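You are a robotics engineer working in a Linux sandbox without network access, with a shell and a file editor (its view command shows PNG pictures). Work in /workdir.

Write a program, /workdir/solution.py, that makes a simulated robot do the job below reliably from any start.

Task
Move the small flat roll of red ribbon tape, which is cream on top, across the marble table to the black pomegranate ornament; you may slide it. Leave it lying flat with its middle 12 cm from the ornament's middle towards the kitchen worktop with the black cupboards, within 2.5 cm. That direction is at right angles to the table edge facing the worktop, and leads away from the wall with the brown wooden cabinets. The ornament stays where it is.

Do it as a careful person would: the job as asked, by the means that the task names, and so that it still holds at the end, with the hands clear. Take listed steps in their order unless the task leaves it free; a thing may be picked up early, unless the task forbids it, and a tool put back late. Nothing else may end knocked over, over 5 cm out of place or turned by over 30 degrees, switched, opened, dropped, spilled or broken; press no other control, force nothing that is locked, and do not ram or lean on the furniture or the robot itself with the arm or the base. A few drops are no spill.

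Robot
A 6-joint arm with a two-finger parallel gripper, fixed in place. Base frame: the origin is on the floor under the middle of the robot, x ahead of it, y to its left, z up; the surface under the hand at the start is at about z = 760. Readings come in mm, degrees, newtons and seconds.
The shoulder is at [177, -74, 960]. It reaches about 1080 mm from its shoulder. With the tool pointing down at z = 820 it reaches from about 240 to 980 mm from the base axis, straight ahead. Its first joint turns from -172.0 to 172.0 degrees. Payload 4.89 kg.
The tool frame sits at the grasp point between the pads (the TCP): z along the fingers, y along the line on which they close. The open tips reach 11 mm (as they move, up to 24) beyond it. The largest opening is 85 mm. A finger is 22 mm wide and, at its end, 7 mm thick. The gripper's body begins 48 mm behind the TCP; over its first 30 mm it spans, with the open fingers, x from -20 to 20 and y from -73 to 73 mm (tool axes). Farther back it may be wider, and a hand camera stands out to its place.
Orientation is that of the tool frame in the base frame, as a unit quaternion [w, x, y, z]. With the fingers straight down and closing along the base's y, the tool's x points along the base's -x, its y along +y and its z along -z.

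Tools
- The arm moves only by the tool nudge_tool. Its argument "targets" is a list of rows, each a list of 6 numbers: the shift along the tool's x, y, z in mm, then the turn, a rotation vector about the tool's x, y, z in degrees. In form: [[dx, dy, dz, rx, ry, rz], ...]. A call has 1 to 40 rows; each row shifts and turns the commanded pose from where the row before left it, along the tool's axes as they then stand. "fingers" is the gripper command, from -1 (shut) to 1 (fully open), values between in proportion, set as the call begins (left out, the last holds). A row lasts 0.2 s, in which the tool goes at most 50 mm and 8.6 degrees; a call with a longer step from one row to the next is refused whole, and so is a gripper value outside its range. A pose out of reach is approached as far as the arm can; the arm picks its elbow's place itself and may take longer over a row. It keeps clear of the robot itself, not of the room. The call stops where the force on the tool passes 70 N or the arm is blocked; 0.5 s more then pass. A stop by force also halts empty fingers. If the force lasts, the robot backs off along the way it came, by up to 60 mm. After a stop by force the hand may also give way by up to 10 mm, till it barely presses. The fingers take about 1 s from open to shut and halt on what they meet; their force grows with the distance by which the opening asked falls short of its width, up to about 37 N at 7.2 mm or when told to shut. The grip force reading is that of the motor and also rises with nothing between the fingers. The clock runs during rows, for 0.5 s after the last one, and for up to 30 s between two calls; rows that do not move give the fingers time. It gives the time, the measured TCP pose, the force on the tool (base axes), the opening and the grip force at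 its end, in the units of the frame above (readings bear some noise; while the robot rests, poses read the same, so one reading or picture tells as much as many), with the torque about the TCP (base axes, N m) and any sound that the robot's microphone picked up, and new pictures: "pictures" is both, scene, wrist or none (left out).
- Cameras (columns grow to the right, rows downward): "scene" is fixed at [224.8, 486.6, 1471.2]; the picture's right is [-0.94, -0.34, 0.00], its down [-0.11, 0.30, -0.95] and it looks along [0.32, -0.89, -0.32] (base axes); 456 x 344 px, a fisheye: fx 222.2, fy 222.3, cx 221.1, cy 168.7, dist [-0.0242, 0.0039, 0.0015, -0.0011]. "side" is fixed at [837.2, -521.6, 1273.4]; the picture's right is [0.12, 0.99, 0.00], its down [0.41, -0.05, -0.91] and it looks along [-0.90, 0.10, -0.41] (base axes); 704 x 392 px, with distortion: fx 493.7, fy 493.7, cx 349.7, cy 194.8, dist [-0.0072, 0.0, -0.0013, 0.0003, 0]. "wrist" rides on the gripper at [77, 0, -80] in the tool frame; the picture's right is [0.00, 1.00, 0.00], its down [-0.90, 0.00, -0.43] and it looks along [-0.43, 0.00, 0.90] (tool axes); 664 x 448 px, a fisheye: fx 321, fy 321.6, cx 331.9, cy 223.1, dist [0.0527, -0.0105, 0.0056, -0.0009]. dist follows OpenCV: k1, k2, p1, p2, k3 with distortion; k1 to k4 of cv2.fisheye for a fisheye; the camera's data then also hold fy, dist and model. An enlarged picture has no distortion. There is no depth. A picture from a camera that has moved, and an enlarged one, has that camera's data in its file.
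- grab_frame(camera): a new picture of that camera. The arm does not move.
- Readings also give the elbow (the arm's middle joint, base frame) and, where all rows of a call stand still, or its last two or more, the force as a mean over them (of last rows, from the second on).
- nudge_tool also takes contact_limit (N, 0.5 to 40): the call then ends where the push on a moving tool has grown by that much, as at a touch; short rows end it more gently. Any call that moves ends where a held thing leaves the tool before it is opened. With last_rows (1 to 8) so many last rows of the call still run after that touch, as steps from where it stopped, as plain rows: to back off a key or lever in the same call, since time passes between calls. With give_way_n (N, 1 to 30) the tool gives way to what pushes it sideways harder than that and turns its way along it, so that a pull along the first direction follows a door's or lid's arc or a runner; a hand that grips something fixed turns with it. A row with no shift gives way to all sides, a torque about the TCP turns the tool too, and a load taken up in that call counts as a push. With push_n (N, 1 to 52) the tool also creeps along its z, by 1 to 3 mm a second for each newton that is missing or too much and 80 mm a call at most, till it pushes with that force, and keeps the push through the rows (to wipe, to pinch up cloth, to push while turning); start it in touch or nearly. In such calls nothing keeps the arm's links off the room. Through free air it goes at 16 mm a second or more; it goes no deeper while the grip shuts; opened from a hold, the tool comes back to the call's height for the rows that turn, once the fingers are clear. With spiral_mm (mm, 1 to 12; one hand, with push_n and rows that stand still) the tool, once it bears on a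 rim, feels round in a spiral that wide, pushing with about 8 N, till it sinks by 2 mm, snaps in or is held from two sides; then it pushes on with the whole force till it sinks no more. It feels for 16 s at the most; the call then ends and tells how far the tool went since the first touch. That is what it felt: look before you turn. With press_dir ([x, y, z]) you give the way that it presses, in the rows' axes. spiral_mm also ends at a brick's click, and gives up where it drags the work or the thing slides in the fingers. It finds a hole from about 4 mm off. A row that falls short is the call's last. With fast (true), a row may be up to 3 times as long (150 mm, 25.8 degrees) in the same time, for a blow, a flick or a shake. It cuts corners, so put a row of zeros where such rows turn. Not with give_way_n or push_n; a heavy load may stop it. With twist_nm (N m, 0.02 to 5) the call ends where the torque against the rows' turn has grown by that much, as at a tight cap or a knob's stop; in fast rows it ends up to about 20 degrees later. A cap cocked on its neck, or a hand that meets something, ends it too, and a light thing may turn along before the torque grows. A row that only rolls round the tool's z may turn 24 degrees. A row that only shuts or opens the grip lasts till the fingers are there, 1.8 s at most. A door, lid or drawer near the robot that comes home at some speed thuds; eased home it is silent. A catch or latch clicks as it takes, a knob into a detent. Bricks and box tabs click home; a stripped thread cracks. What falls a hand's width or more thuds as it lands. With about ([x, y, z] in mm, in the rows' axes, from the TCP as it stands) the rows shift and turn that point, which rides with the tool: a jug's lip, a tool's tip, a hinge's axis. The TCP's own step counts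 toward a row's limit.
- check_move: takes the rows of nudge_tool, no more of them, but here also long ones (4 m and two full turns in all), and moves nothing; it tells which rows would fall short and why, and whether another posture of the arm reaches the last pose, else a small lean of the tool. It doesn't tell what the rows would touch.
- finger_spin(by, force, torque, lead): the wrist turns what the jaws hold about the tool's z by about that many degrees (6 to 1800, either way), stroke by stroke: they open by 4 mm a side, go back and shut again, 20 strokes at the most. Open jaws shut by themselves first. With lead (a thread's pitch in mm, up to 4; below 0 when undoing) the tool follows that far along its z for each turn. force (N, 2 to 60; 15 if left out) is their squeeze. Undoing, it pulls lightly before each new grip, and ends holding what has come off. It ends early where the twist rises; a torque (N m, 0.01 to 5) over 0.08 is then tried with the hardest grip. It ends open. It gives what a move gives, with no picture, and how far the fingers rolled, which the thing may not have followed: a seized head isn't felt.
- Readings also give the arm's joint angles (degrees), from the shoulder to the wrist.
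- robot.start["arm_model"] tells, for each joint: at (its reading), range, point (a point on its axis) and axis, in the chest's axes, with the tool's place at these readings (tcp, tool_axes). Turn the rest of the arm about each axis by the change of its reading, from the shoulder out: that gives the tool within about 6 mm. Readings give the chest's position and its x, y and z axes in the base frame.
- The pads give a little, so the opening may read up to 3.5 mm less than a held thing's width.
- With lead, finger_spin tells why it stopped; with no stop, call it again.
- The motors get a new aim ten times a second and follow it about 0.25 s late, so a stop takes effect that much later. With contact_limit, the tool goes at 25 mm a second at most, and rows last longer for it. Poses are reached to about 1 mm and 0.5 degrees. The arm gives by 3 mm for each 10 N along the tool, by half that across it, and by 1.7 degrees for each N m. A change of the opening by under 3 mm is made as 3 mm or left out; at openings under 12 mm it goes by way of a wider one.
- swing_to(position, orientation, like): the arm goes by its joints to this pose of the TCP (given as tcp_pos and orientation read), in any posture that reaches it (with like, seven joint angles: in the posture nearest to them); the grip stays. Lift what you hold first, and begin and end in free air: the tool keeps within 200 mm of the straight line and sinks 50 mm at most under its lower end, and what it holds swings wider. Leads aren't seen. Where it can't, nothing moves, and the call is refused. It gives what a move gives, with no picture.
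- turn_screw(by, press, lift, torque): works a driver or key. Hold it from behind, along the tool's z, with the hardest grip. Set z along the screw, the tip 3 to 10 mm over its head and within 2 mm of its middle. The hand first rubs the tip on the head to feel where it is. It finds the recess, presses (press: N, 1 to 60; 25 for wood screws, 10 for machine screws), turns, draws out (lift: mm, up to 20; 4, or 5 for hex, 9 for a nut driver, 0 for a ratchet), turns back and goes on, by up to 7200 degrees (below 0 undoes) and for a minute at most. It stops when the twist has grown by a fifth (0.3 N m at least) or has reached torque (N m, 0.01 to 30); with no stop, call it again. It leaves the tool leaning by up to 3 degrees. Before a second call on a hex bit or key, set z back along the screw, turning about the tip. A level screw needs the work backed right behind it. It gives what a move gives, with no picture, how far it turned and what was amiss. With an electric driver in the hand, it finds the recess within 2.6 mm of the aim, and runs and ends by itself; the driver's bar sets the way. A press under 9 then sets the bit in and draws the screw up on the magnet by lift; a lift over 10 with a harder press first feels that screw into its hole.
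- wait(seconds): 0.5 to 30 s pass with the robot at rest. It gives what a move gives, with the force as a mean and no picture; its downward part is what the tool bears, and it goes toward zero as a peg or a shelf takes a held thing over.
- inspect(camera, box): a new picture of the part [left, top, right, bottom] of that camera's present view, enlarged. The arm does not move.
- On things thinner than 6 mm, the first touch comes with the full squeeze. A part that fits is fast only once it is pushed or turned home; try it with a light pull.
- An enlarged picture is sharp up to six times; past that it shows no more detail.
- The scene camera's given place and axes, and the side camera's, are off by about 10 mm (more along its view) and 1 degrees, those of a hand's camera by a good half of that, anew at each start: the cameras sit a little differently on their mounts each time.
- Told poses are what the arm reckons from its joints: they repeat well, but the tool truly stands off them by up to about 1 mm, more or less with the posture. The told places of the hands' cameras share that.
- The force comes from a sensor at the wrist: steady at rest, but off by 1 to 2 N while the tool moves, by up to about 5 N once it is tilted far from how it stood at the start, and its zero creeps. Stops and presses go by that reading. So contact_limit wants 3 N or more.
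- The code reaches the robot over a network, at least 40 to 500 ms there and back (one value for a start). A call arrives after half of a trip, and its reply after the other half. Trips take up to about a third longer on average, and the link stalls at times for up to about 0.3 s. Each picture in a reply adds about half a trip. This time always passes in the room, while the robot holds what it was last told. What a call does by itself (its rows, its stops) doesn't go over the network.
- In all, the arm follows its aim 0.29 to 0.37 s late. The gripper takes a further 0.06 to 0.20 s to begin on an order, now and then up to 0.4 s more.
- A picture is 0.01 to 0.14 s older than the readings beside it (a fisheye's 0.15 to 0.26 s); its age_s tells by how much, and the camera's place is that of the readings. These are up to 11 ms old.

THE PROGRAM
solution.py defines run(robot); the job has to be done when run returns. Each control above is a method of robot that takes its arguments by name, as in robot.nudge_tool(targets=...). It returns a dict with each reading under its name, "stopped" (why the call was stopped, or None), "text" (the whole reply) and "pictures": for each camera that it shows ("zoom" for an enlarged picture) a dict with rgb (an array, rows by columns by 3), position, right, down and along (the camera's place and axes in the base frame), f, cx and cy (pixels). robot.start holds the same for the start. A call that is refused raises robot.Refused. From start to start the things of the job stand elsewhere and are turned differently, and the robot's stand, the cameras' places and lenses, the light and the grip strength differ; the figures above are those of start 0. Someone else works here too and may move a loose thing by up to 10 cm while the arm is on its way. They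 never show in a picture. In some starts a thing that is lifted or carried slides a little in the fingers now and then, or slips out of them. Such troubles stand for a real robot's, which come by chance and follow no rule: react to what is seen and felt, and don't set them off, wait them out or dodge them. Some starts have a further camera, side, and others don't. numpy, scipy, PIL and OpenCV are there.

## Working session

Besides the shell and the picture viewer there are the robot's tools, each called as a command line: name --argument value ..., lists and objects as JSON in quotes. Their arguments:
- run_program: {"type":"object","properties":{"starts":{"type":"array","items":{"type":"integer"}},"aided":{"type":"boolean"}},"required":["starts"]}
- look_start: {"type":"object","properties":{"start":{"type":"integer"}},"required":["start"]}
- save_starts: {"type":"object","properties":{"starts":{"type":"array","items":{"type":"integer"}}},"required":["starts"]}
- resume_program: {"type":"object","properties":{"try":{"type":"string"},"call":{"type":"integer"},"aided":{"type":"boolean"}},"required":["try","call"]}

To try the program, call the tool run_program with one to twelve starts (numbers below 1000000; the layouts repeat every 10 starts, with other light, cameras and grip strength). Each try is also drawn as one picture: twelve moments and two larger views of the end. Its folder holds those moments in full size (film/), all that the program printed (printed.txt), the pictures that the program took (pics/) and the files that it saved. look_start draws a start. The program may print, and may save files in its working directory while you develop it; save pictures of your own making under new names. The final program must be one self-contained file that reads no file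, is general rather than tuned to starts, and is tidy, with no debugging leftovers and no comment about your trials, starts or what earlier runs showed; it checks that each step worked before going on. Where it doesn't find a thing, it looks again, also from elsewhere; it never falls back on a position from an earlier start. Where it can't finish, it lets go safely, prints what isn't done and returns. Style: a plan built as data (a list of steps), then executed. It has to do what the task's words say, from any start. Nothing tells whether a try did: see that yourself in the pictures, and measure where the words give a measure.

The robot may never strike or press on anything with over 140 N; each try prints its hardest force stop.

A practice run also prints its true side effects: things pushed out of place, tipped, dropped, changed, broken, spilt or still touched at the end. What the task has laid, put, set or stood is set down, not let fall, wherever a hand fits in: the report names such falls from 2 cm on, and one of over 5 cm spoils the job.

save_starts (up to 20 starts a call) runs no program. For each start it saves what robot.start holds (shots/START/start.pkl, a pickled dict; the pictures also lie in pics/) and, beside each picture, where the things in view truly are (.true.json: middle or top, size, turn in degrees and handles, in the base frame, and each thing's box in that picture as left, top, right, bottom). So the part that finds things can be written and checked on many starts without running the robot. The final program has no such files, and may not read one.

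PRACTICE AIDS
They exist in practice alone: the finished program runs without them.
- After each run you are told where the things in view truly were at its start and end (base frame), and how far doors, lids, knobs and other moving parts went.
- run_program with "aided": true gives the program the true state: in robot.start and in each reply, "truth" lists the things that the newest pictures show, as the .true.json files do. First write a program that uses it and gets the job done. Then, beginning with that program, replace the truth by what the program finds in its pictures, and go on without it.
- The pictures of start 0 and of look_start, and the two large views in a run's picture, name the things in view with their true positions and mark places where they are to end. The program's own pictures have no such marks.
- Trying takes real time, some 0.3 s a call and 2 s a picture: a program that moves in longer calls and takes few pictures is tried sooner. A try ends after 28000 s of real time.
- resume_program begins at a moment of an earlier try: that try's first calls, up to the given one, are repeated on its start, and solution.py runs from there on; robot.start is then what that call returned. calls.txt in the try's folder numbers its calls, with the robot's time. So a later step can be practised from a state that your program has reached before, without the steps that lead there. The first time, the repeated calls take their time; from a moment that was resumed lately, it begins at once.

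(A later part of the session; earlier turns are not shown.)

View /workdir/pics/m0.png

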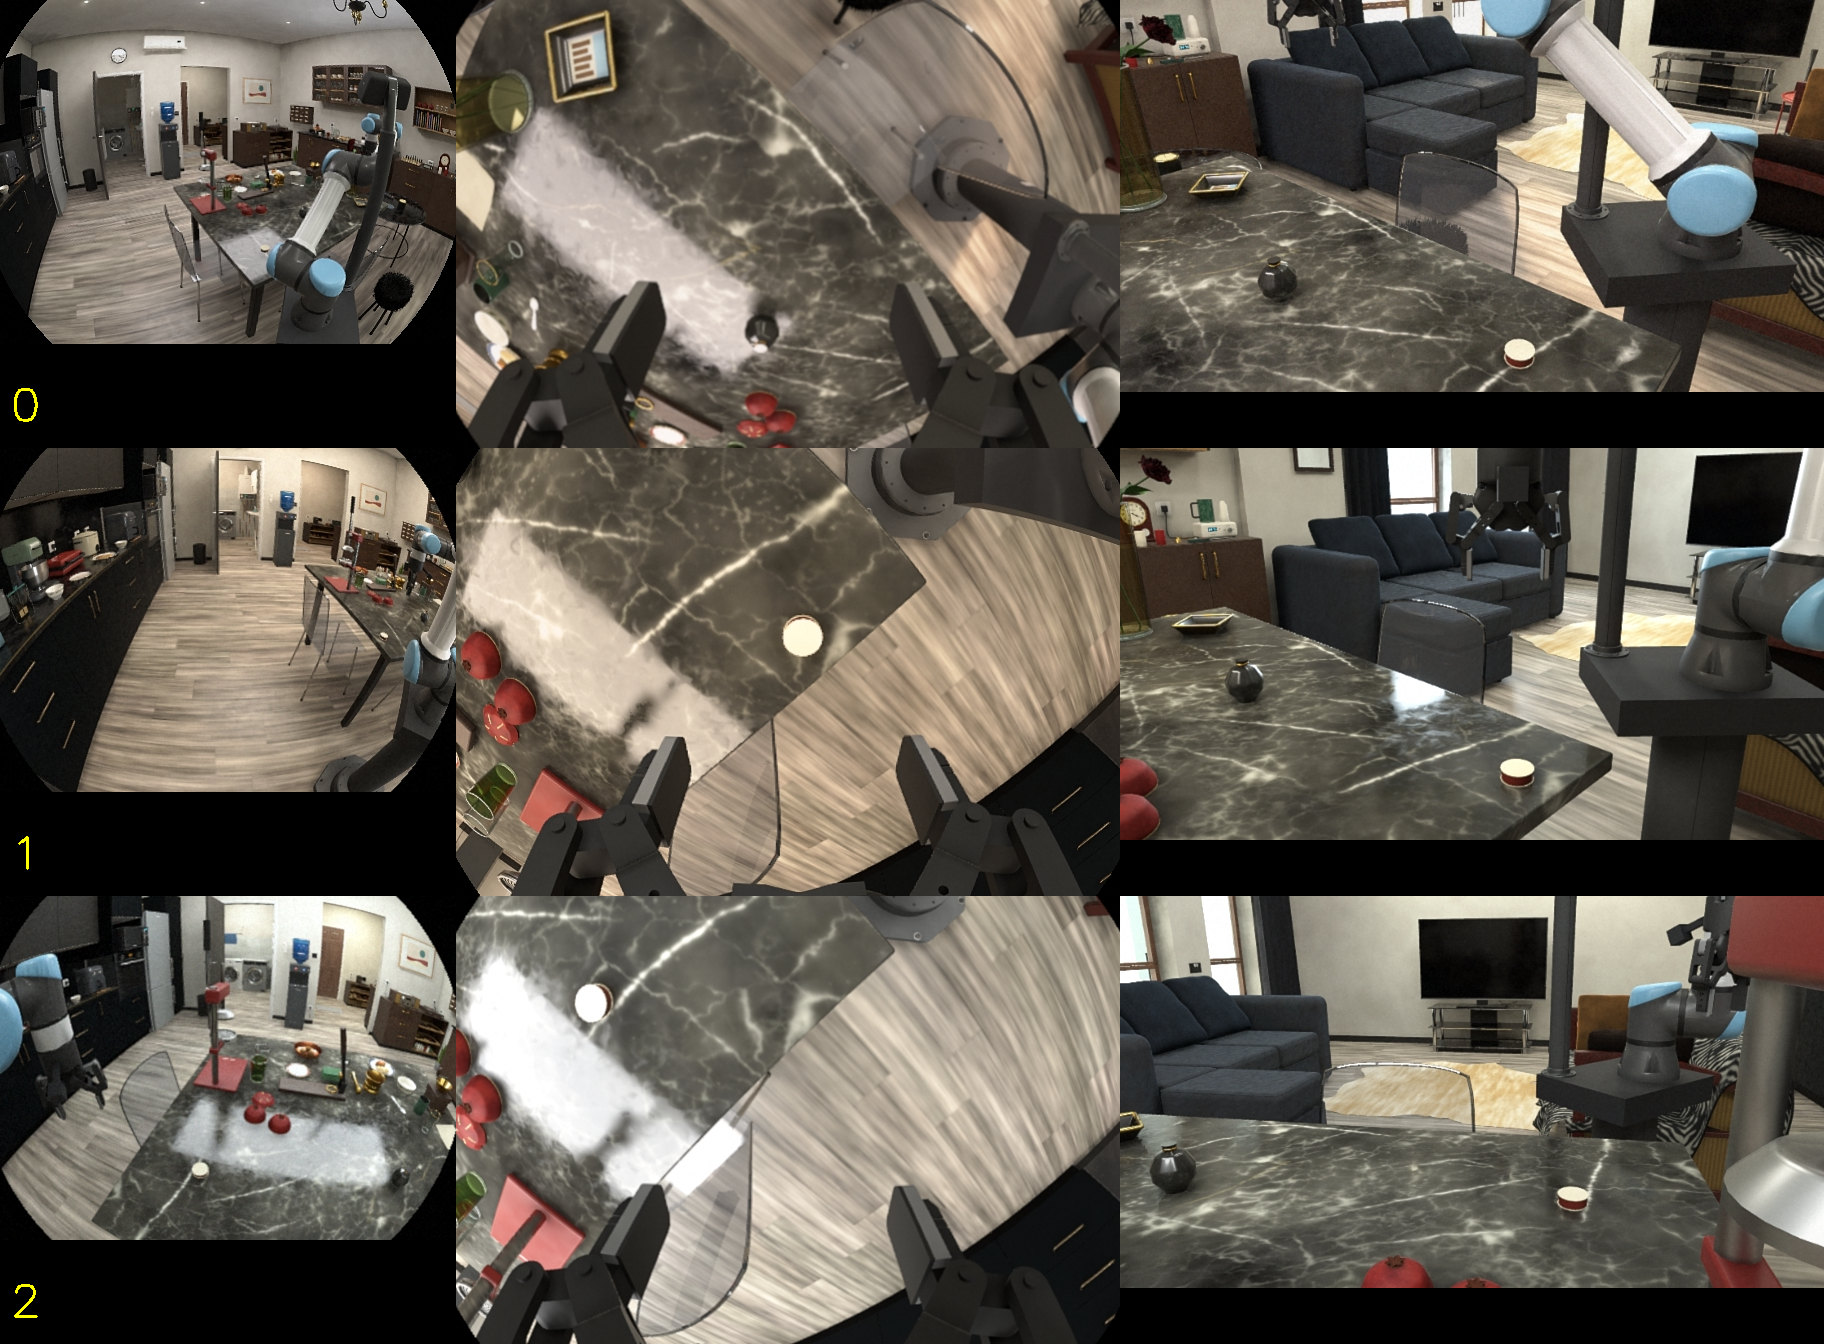

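View /workdir/pics/m1.png

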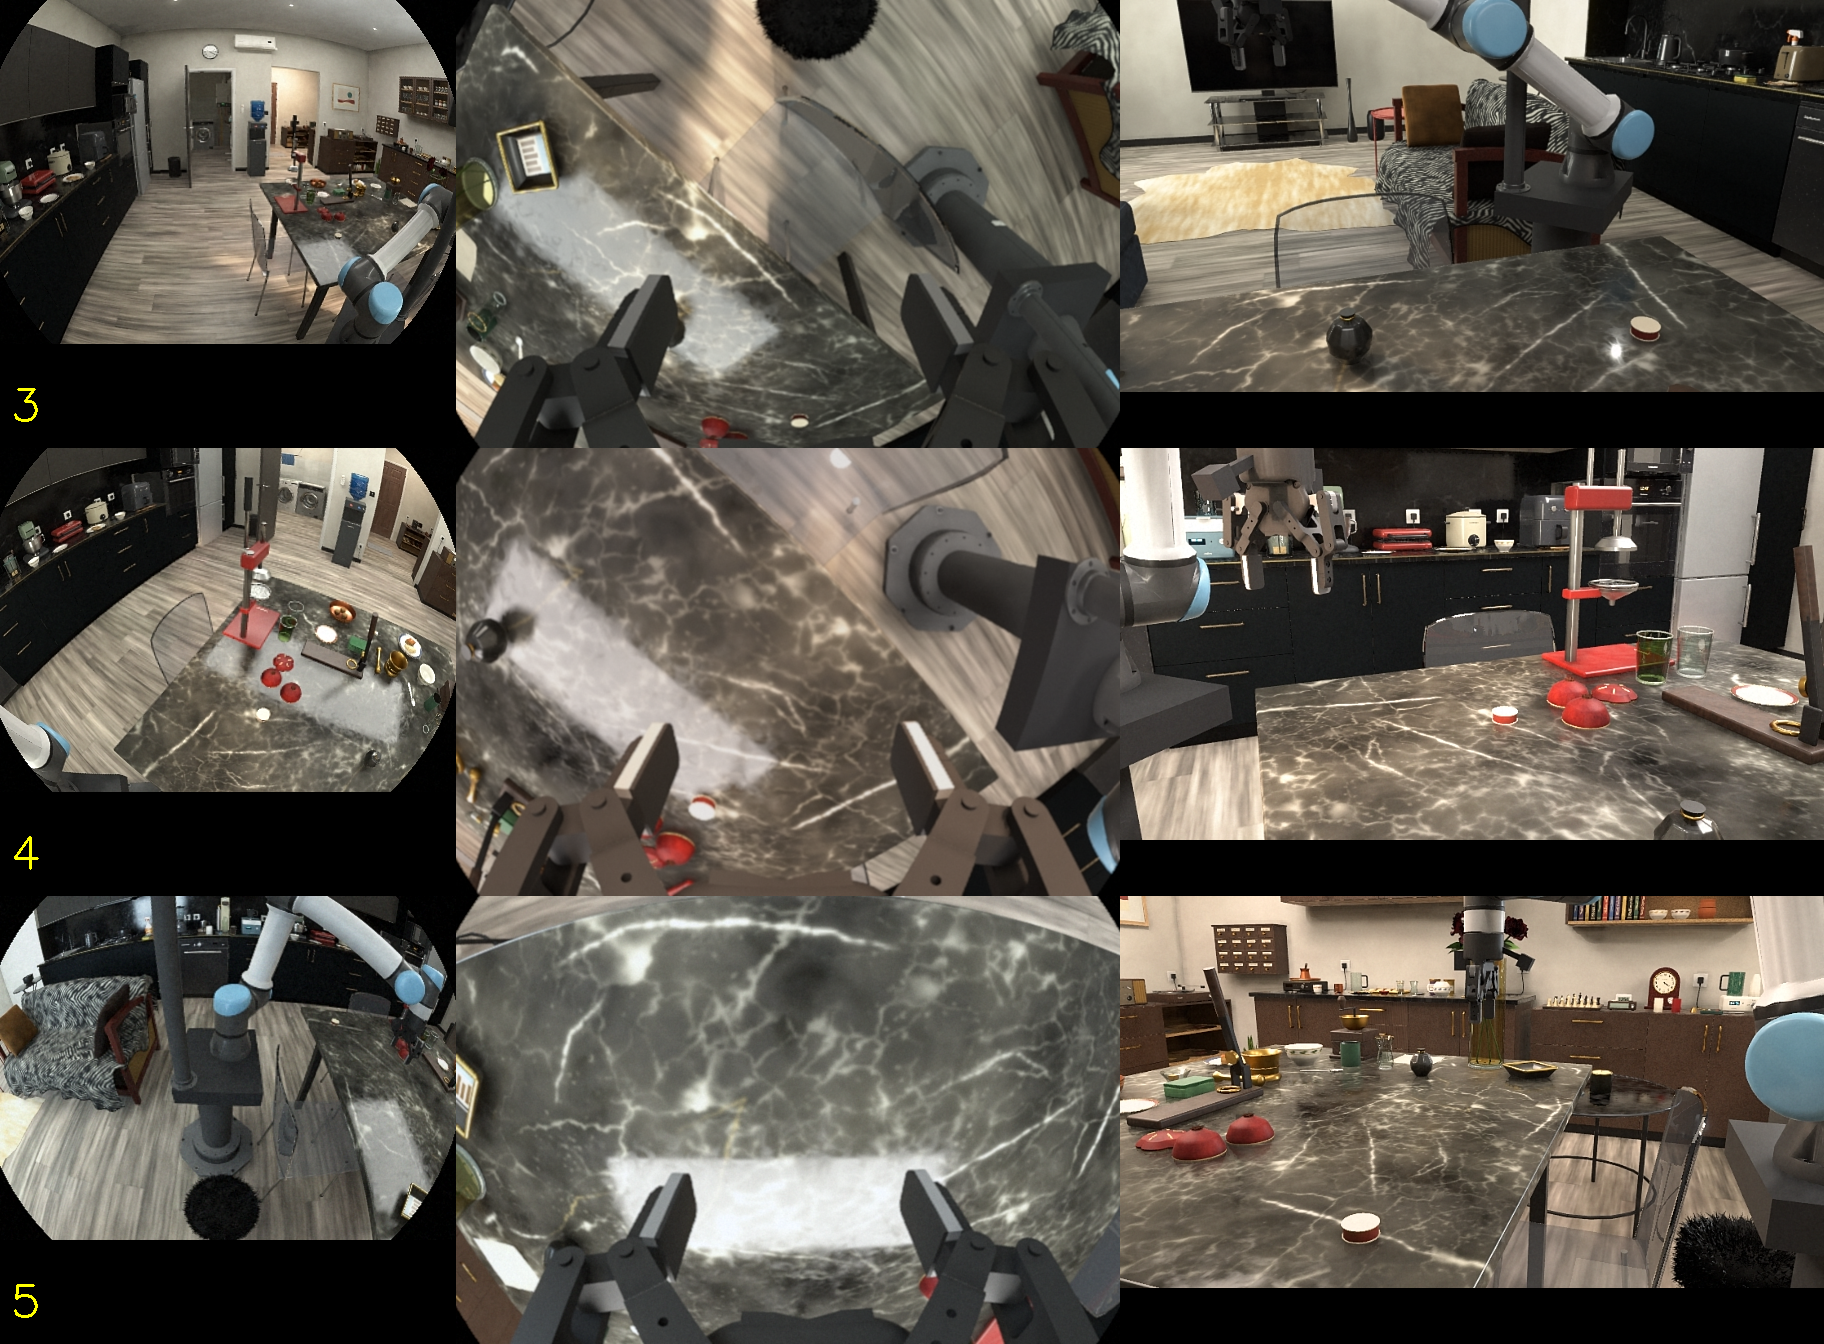

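View /workdir/pics/m2.png

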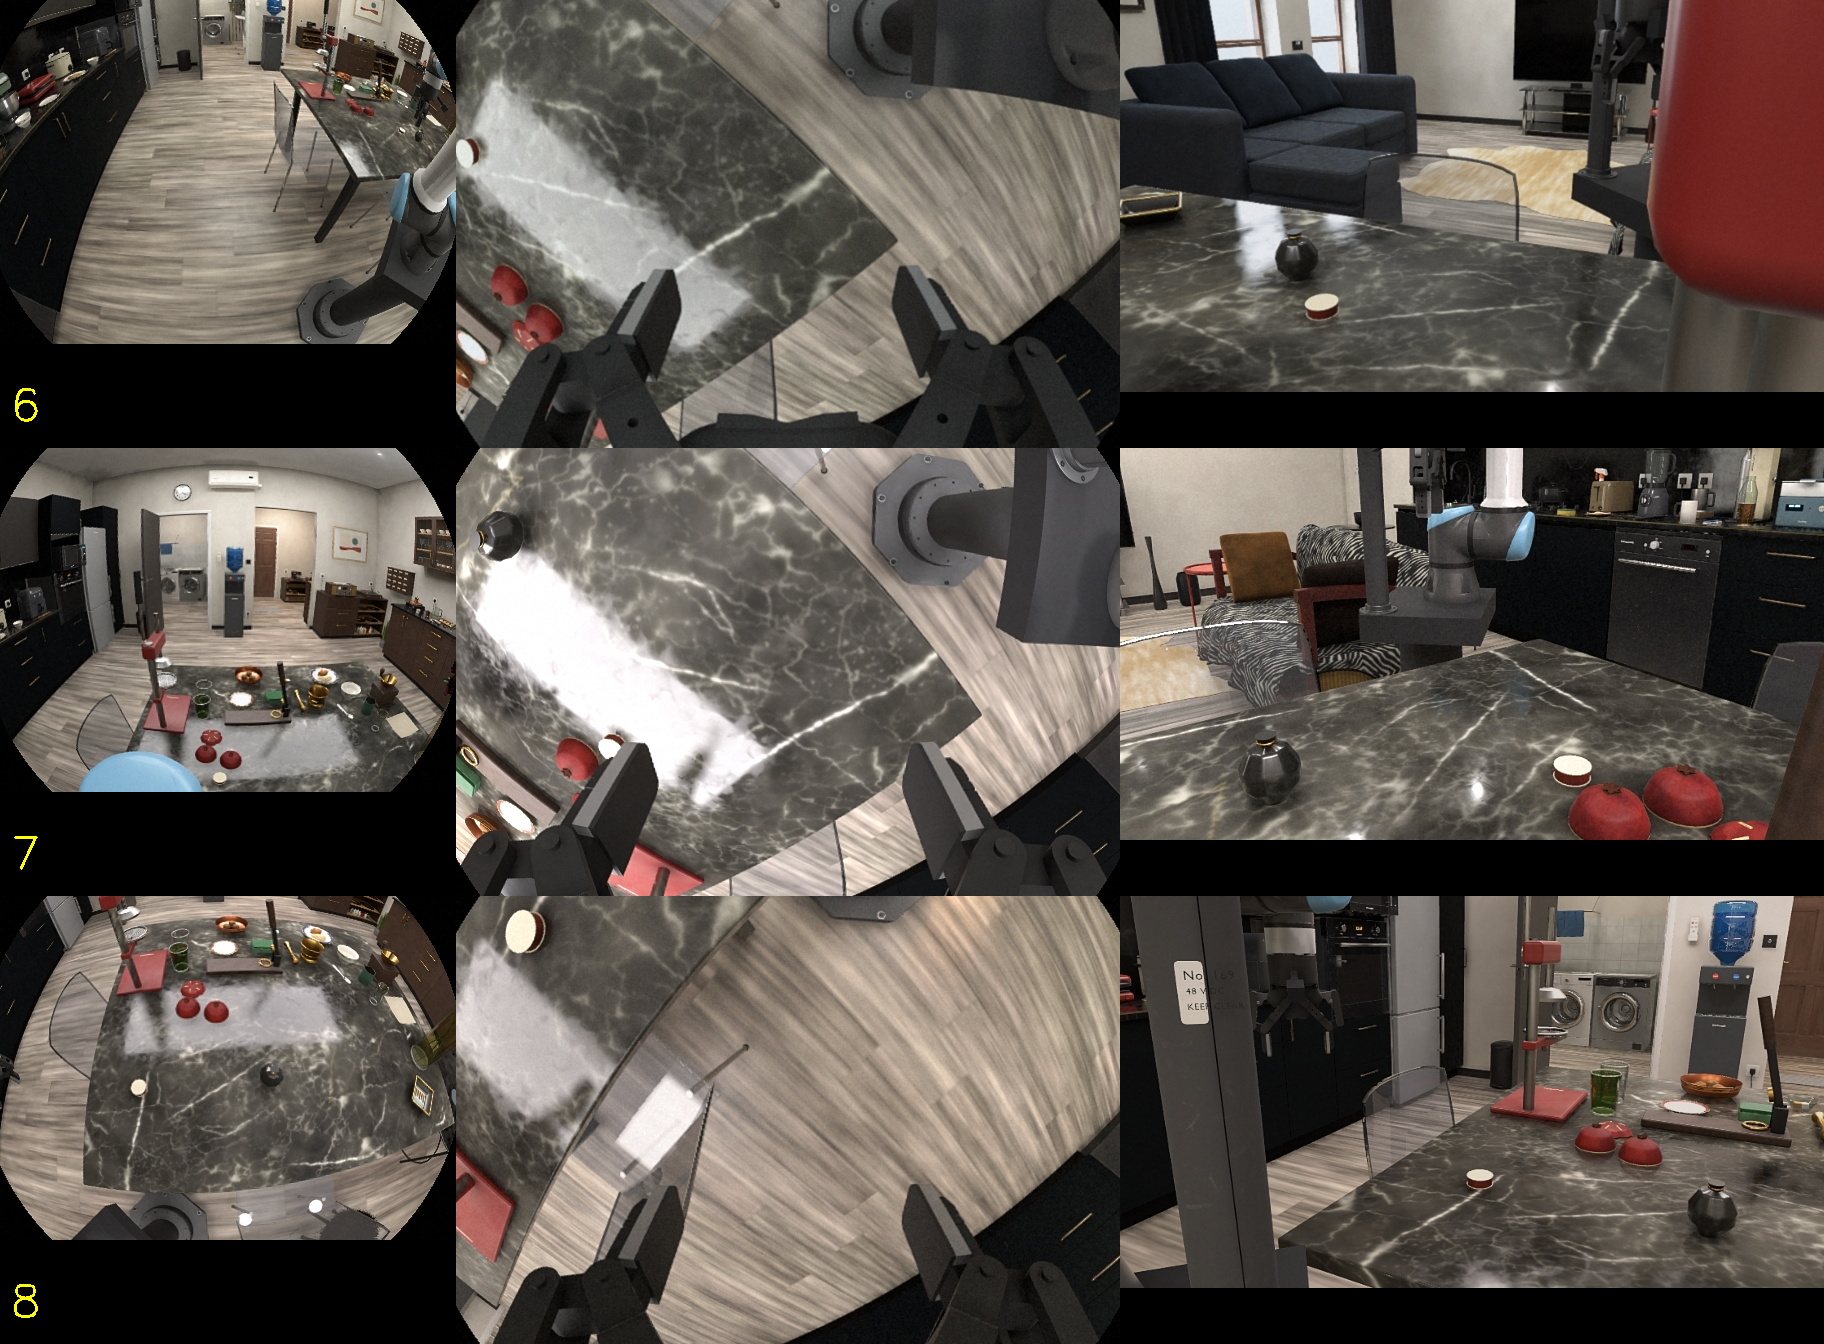

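View /workdir/pics/m3.png

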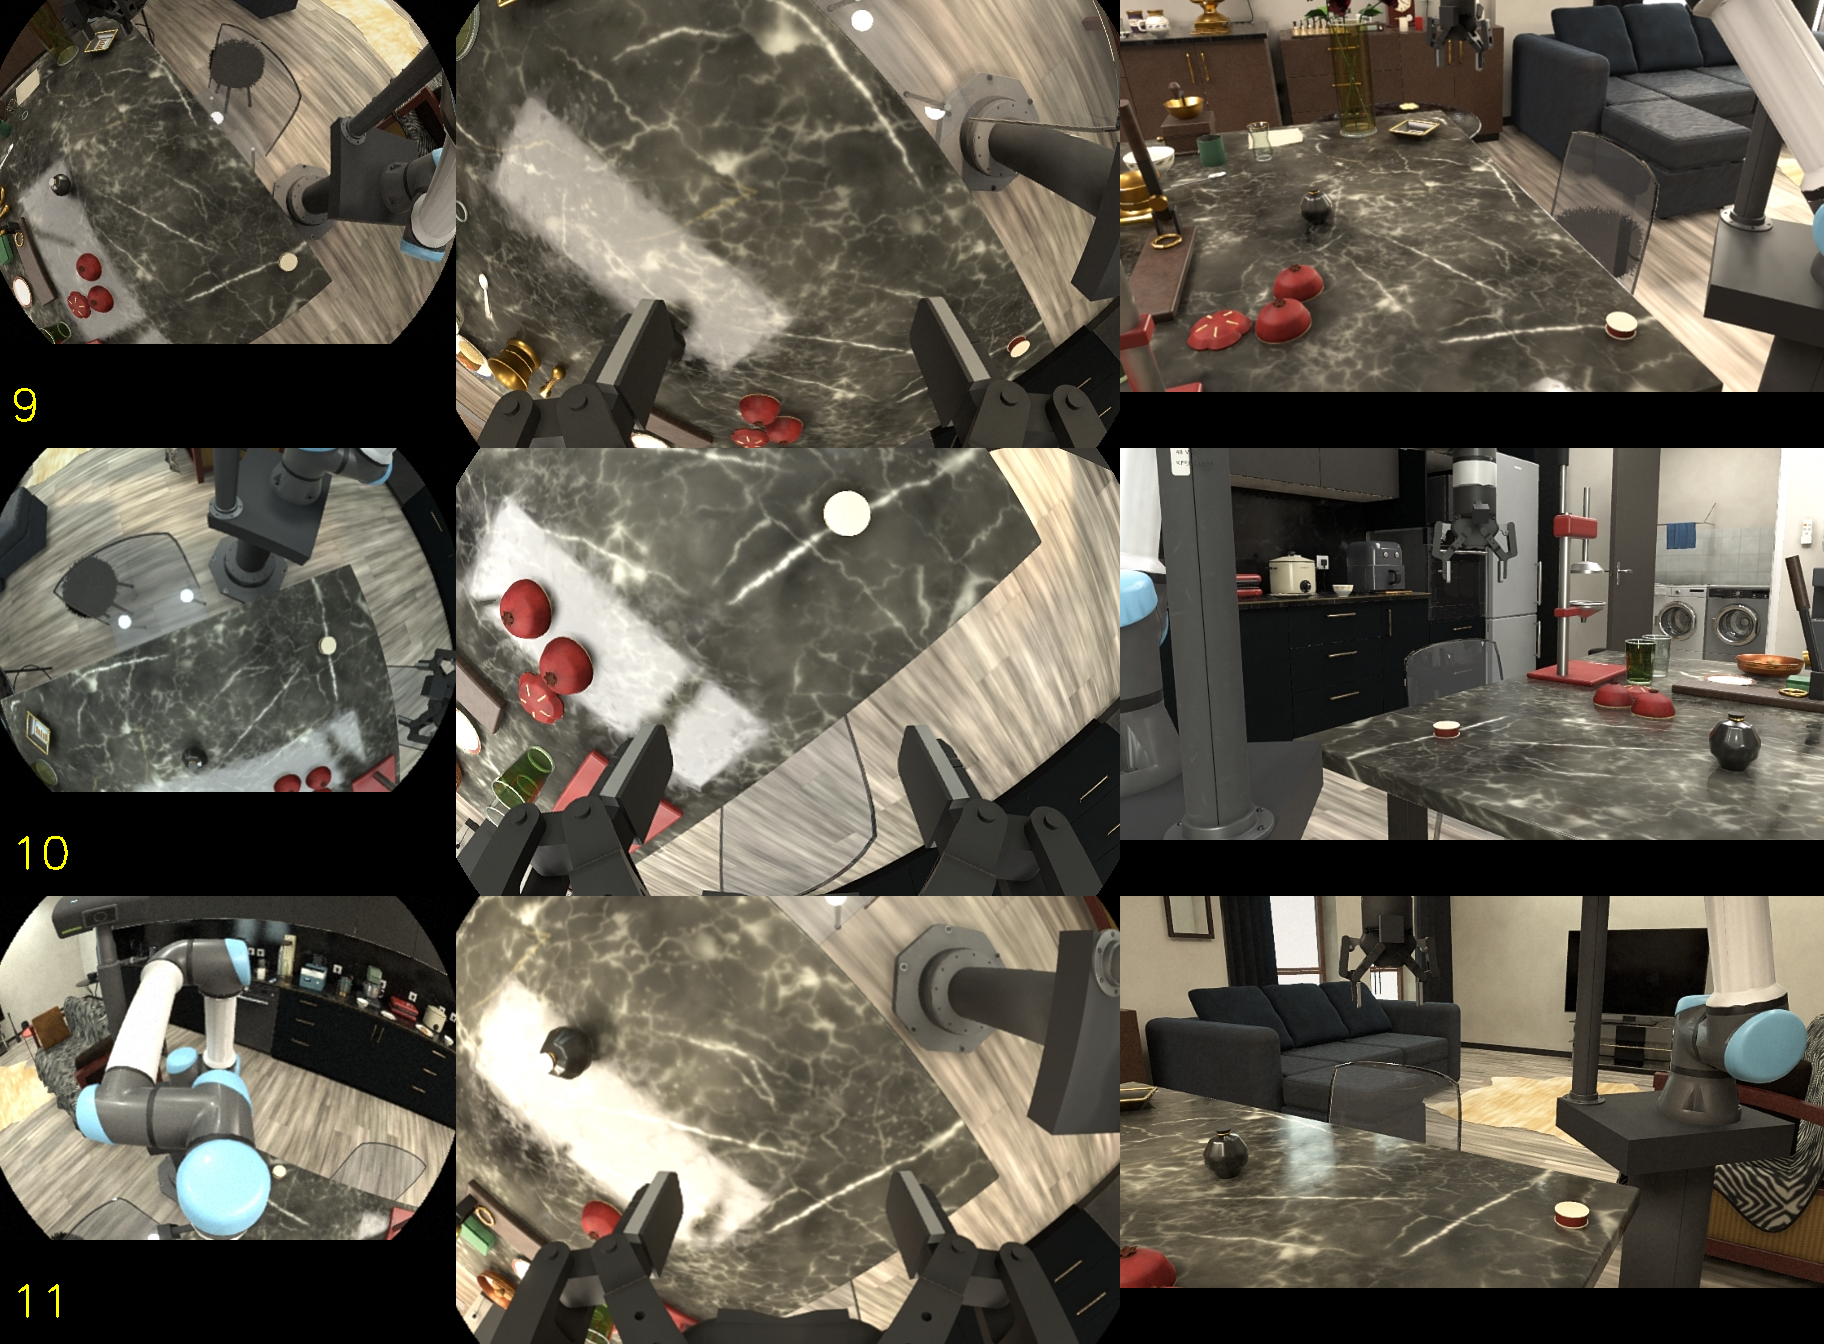

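View /workdir/pics/m4.png

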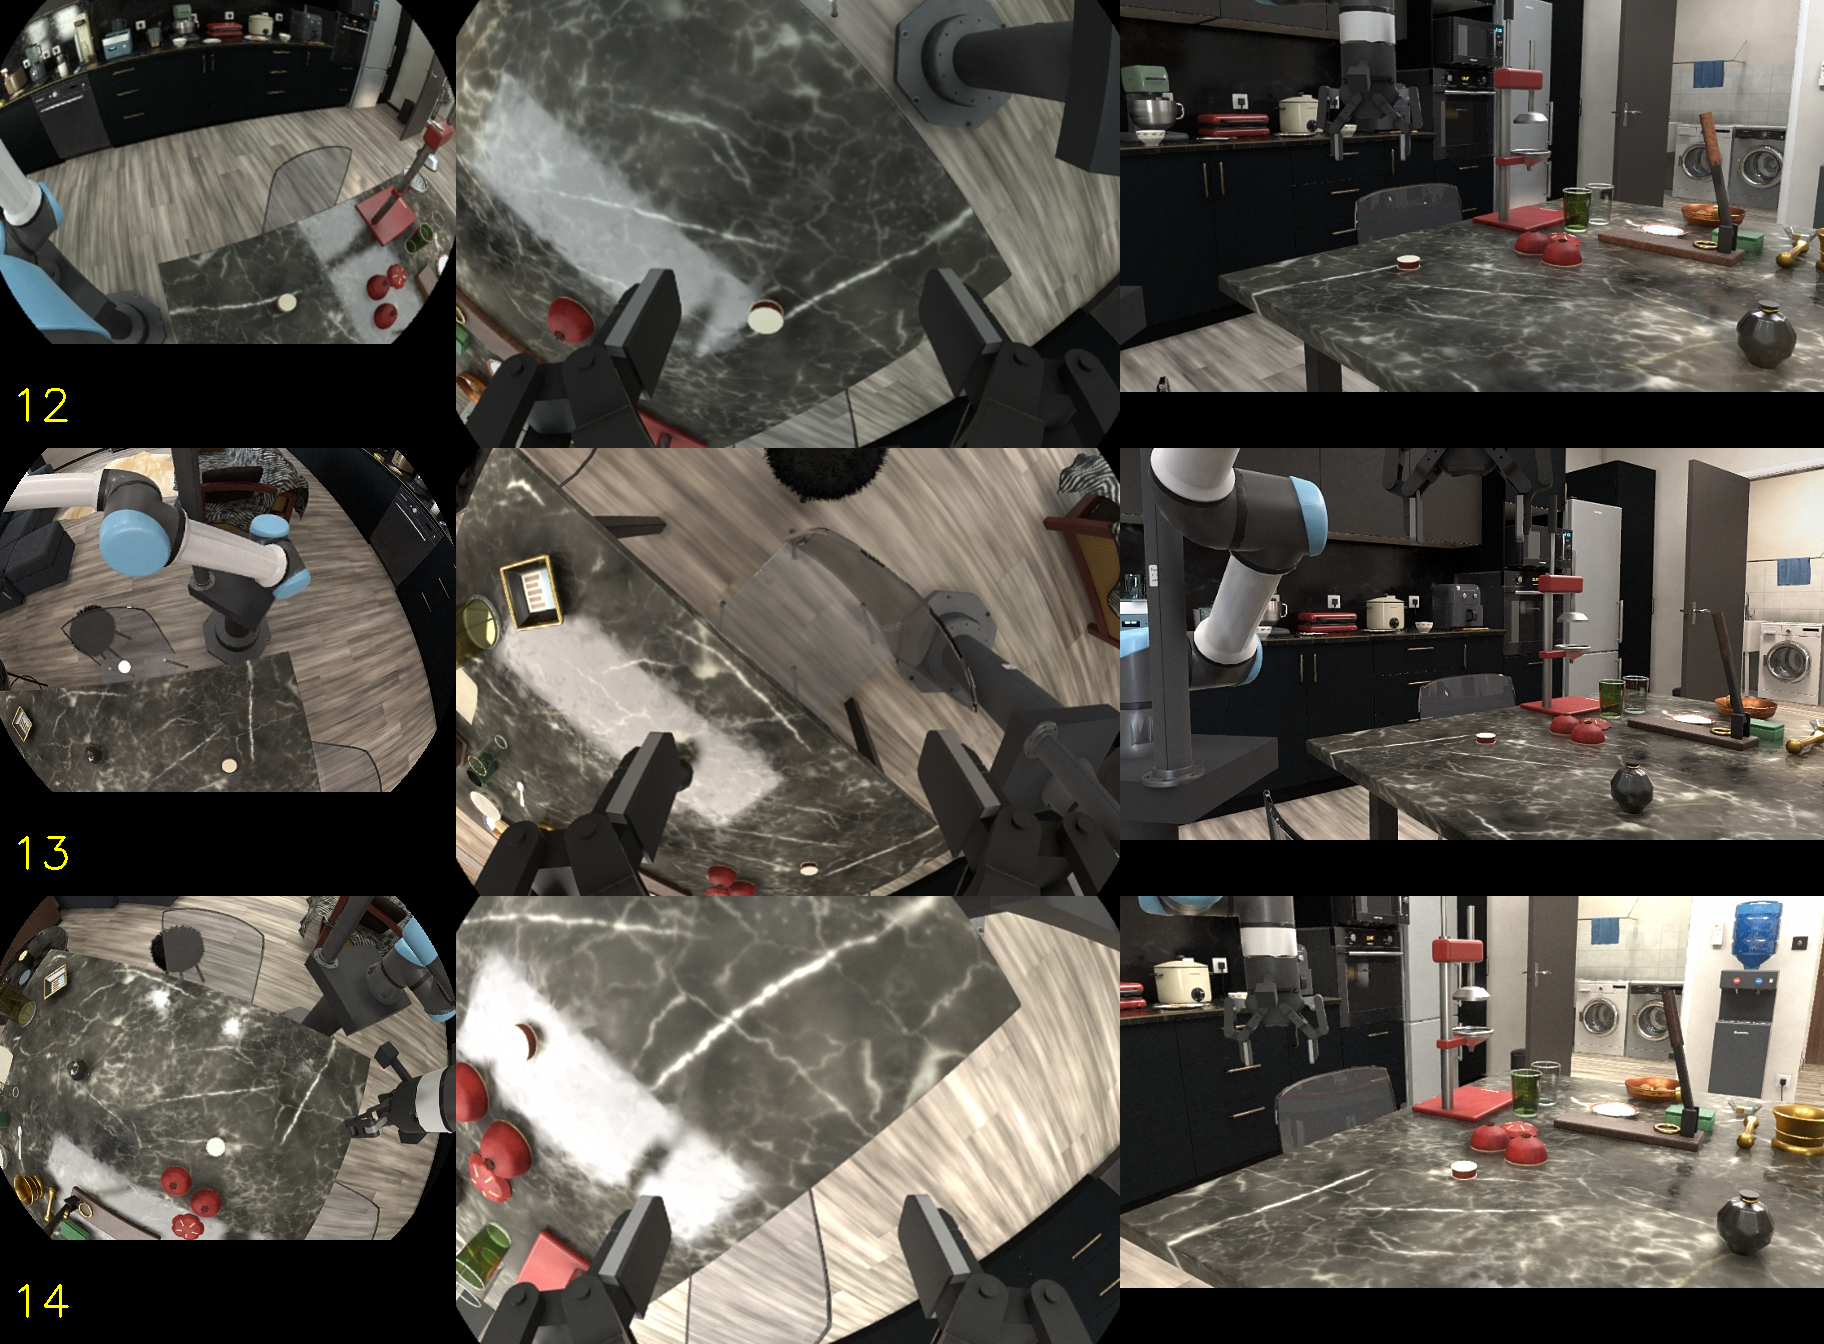

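View /workdir/pics/m5.png

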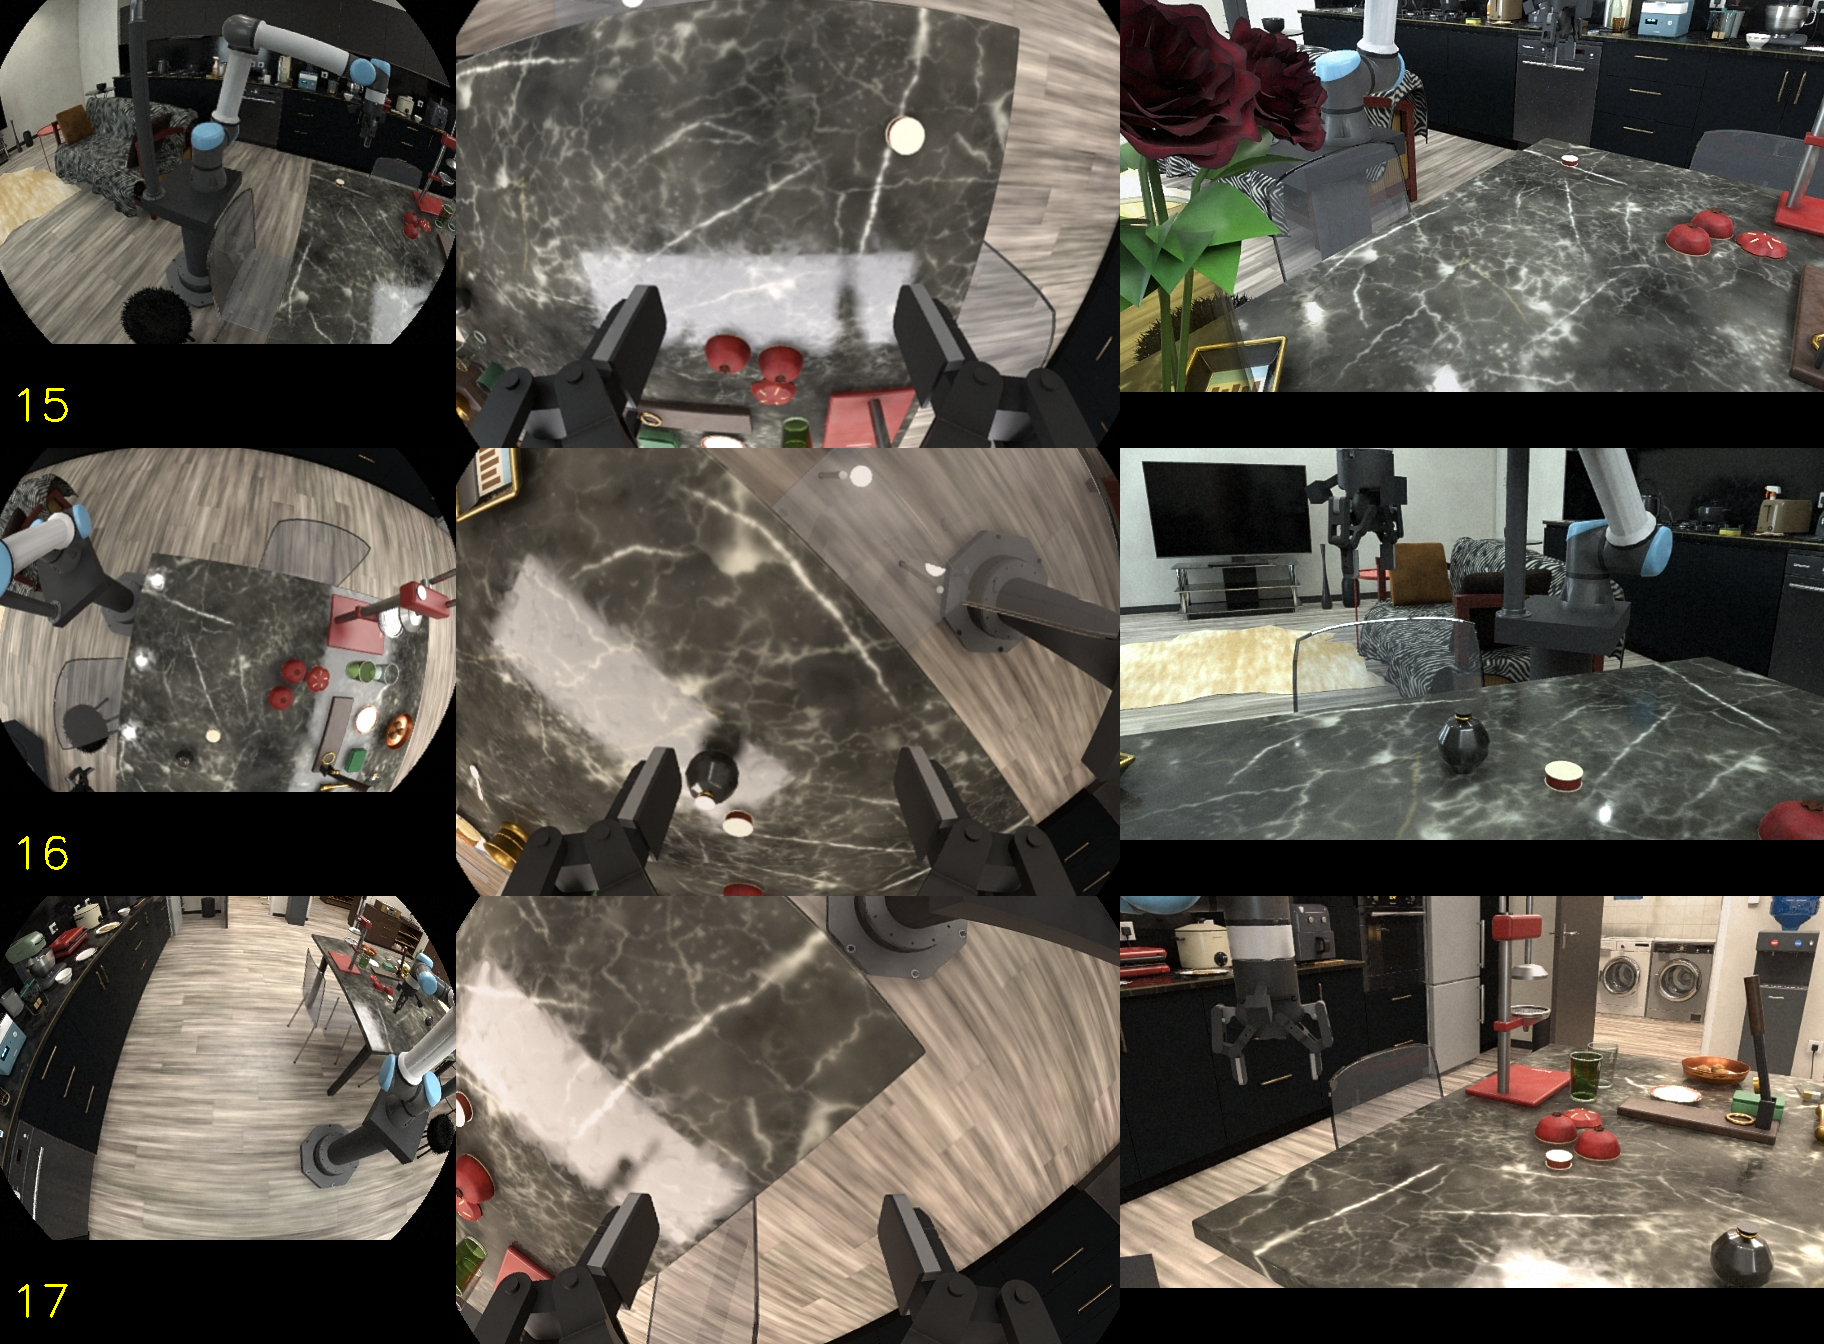

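look_start --start 5

```text
time: 0.0
tcp_pos: [617.2, -190.1, 970.1]
orientation: [0.0, 0.0, 1.0, 0.0]
ft_force: [0.0, 0.0, 0.0]
torque: [0.0, 0.0, 0.0]
finger_gap: 85.2
gripper_force: 0.0
joint angles: [-32.0, 15.6, 0.0, 98.1, 113.7, 90.0, -32.0]
elbow: [161.0, -55.0, 1369.1]
chest position: [-0.1, -0.1, 959.8]
chest axes: [[1.0, 0.0004, 0.0], [-0.0004, 1.0, 0.0], [0.0, 0.0, 1.0]]
pictures: runs/002_start5/pics/000_scene.png, runs/002_start5/pics/000_wrist.png, runs/002_start5/pics/000_side.png
```

```bash
cd /workdir; ls . runs runs/*
```

```text
.:
mont.py
pics
runs
shots
show.py
start0

runs:
002_start5

runs/002_start5:
pics
```

View /workdir/runs/002_start5/pics/000_side.png

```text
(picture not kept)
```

```bash
cd /workdir; cat > solution.py <<'E'
import pickle
import numpy as np
from scipy.spatial.transform import Rotation as Rot

def tool_axes(yaw, lean):
    return Rot.from_euler('ZY', [yaw, -lean], degrees=True).as_matrix() @ np.diag([-1., 1., -1.])
def wrap(a): return (a + 180) % 360 - 180
class Arm:
    def __init__(s, robot):
        s.robot = robot; s.last = robot.start
        s.axis = (np.array(robot.start['chest position']) + robot.start['arm_model']['point'][0])[:2]
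    def frame(s):
        w,x,y,z = s.last['orientation']
        return np.array(s.last['tcp_pos']), Rot.from_quat([x,y,z,w]).as_matrix()
    def polar(s, p):
        d = np.asarray(p)[:2] - s.axis
        return np.hypot(*d), np.degrees(np.arctan2(d[1], d[0]))
    def at(s, r, a, z):
        return np.r_[s.axis + r*np.array([np.cos(np.radians(a)), np.sin(np.radians(a))]), z]
    def go(s, p, yaw, lean, **kw):
        p0, R0 = s.frame()
        yaw0 = np.degrees(np.arctan2(-R0[0,1], R0[1,1])); lean0 = np.degrees(np.arctan2(-R0[2,0], -R0[2,2]))
        r0,a0 = s.polar(p0); r1,a1 = s.polar(p)
        A = np.array([r0,a0,p0[2],a0+wrap(yaw0-a0),lean0]); B = np.array([r1,a1,p[2],a1+wrap(yaw-a1),lean])
        d = B-A
        n = int(max(np.linalg.norm([d[0], d[2], np.radians(d[1])*max(r0,r1)])/45, np.hypot(d[3],d[4])/7.5))+1
        rows=[]
        for t in np.linspace(0,1,n+1)[1:]:
            q=A+t*d; p1=s.at(*q[:3]); R1=tool_axes(*q[3:])
            rows.append(np.r_[R0.T@(p1-p0), Rot.from_matrix(R0.T@R1).as_rotvec(degrees=True)].tolist()); p0,R0=p1,R1
        rows += [[0]*6]*2
        while rows:
            s.last = s.robot.nudge_tool(targets=rows[:40], **(kw if len(rows)<=40 else {})); rows=rows[40:]
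        print(np.round(p), round(yaw), lean, '->', s.last['tcp_pos'], s.last['stopped'], s.last['joint angles'], s.last['time'])
        return s.last
def run(robot):
    arm = Arm(robot); log=[('start',robot.start)]
    T=[t for t in robot.start['truth'] if t['name']=='marble table'] if isinstance(robot.start['truth'],list) else [t for t in robot.start['truth']['things'] if t['name']=='marble table']
    c,yaw=(T[0]['top'],T[0]['yaw']) if T else ([200,-1002],45)
    _,am=arm.polar(c)
    r0,a0=arm.polar(robot.start['tcp_pos'])
    log.append(('first',arm.go(arm.at(480,a0,1180),a0,20,pictures='wrist',fingers=1)))
    print(arm.last['text'])
    order=[-40,-13,13,40] if a0<am else [40,13,-13,-40]
    for da in order:
        log.append(('in',arm.go(arm.at(430,am+da,1180),am+da*0.8,15,pictures='wrist')))
    for da in order[::-1]:
        log.append(('out',arm.go(arm.at(600,am+da,1150),am-da*0.5,15,pictures='wrist')))
    ys=sorted([wrap(yaw+90*k-am) for k in range(4)])
    for y in ys:
        log.append(('room',arm.go(arm.at(500,am,1180),am+np.clip(y,-170,150),25,pictures='wrist')))
    r=robot.inspect(camera='wrist',box=[250,100,410,260]); print(r['text']); log.append(('zoom',r))
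    print({k:v for k,v in r['pictures']['zoom'].items() if k!='rgb'}, r['pictures']['zoom']['rgb'].shape, list(r))
    print(robot.check_move(targets=[[900,0,0,0,0,0]]))
    print(robot.check_move(targets=[[10,0,0,0,0,0]]))
    pickle.dump(log,open('log.pkl','wb'))
E
```

```text
(no output)
```

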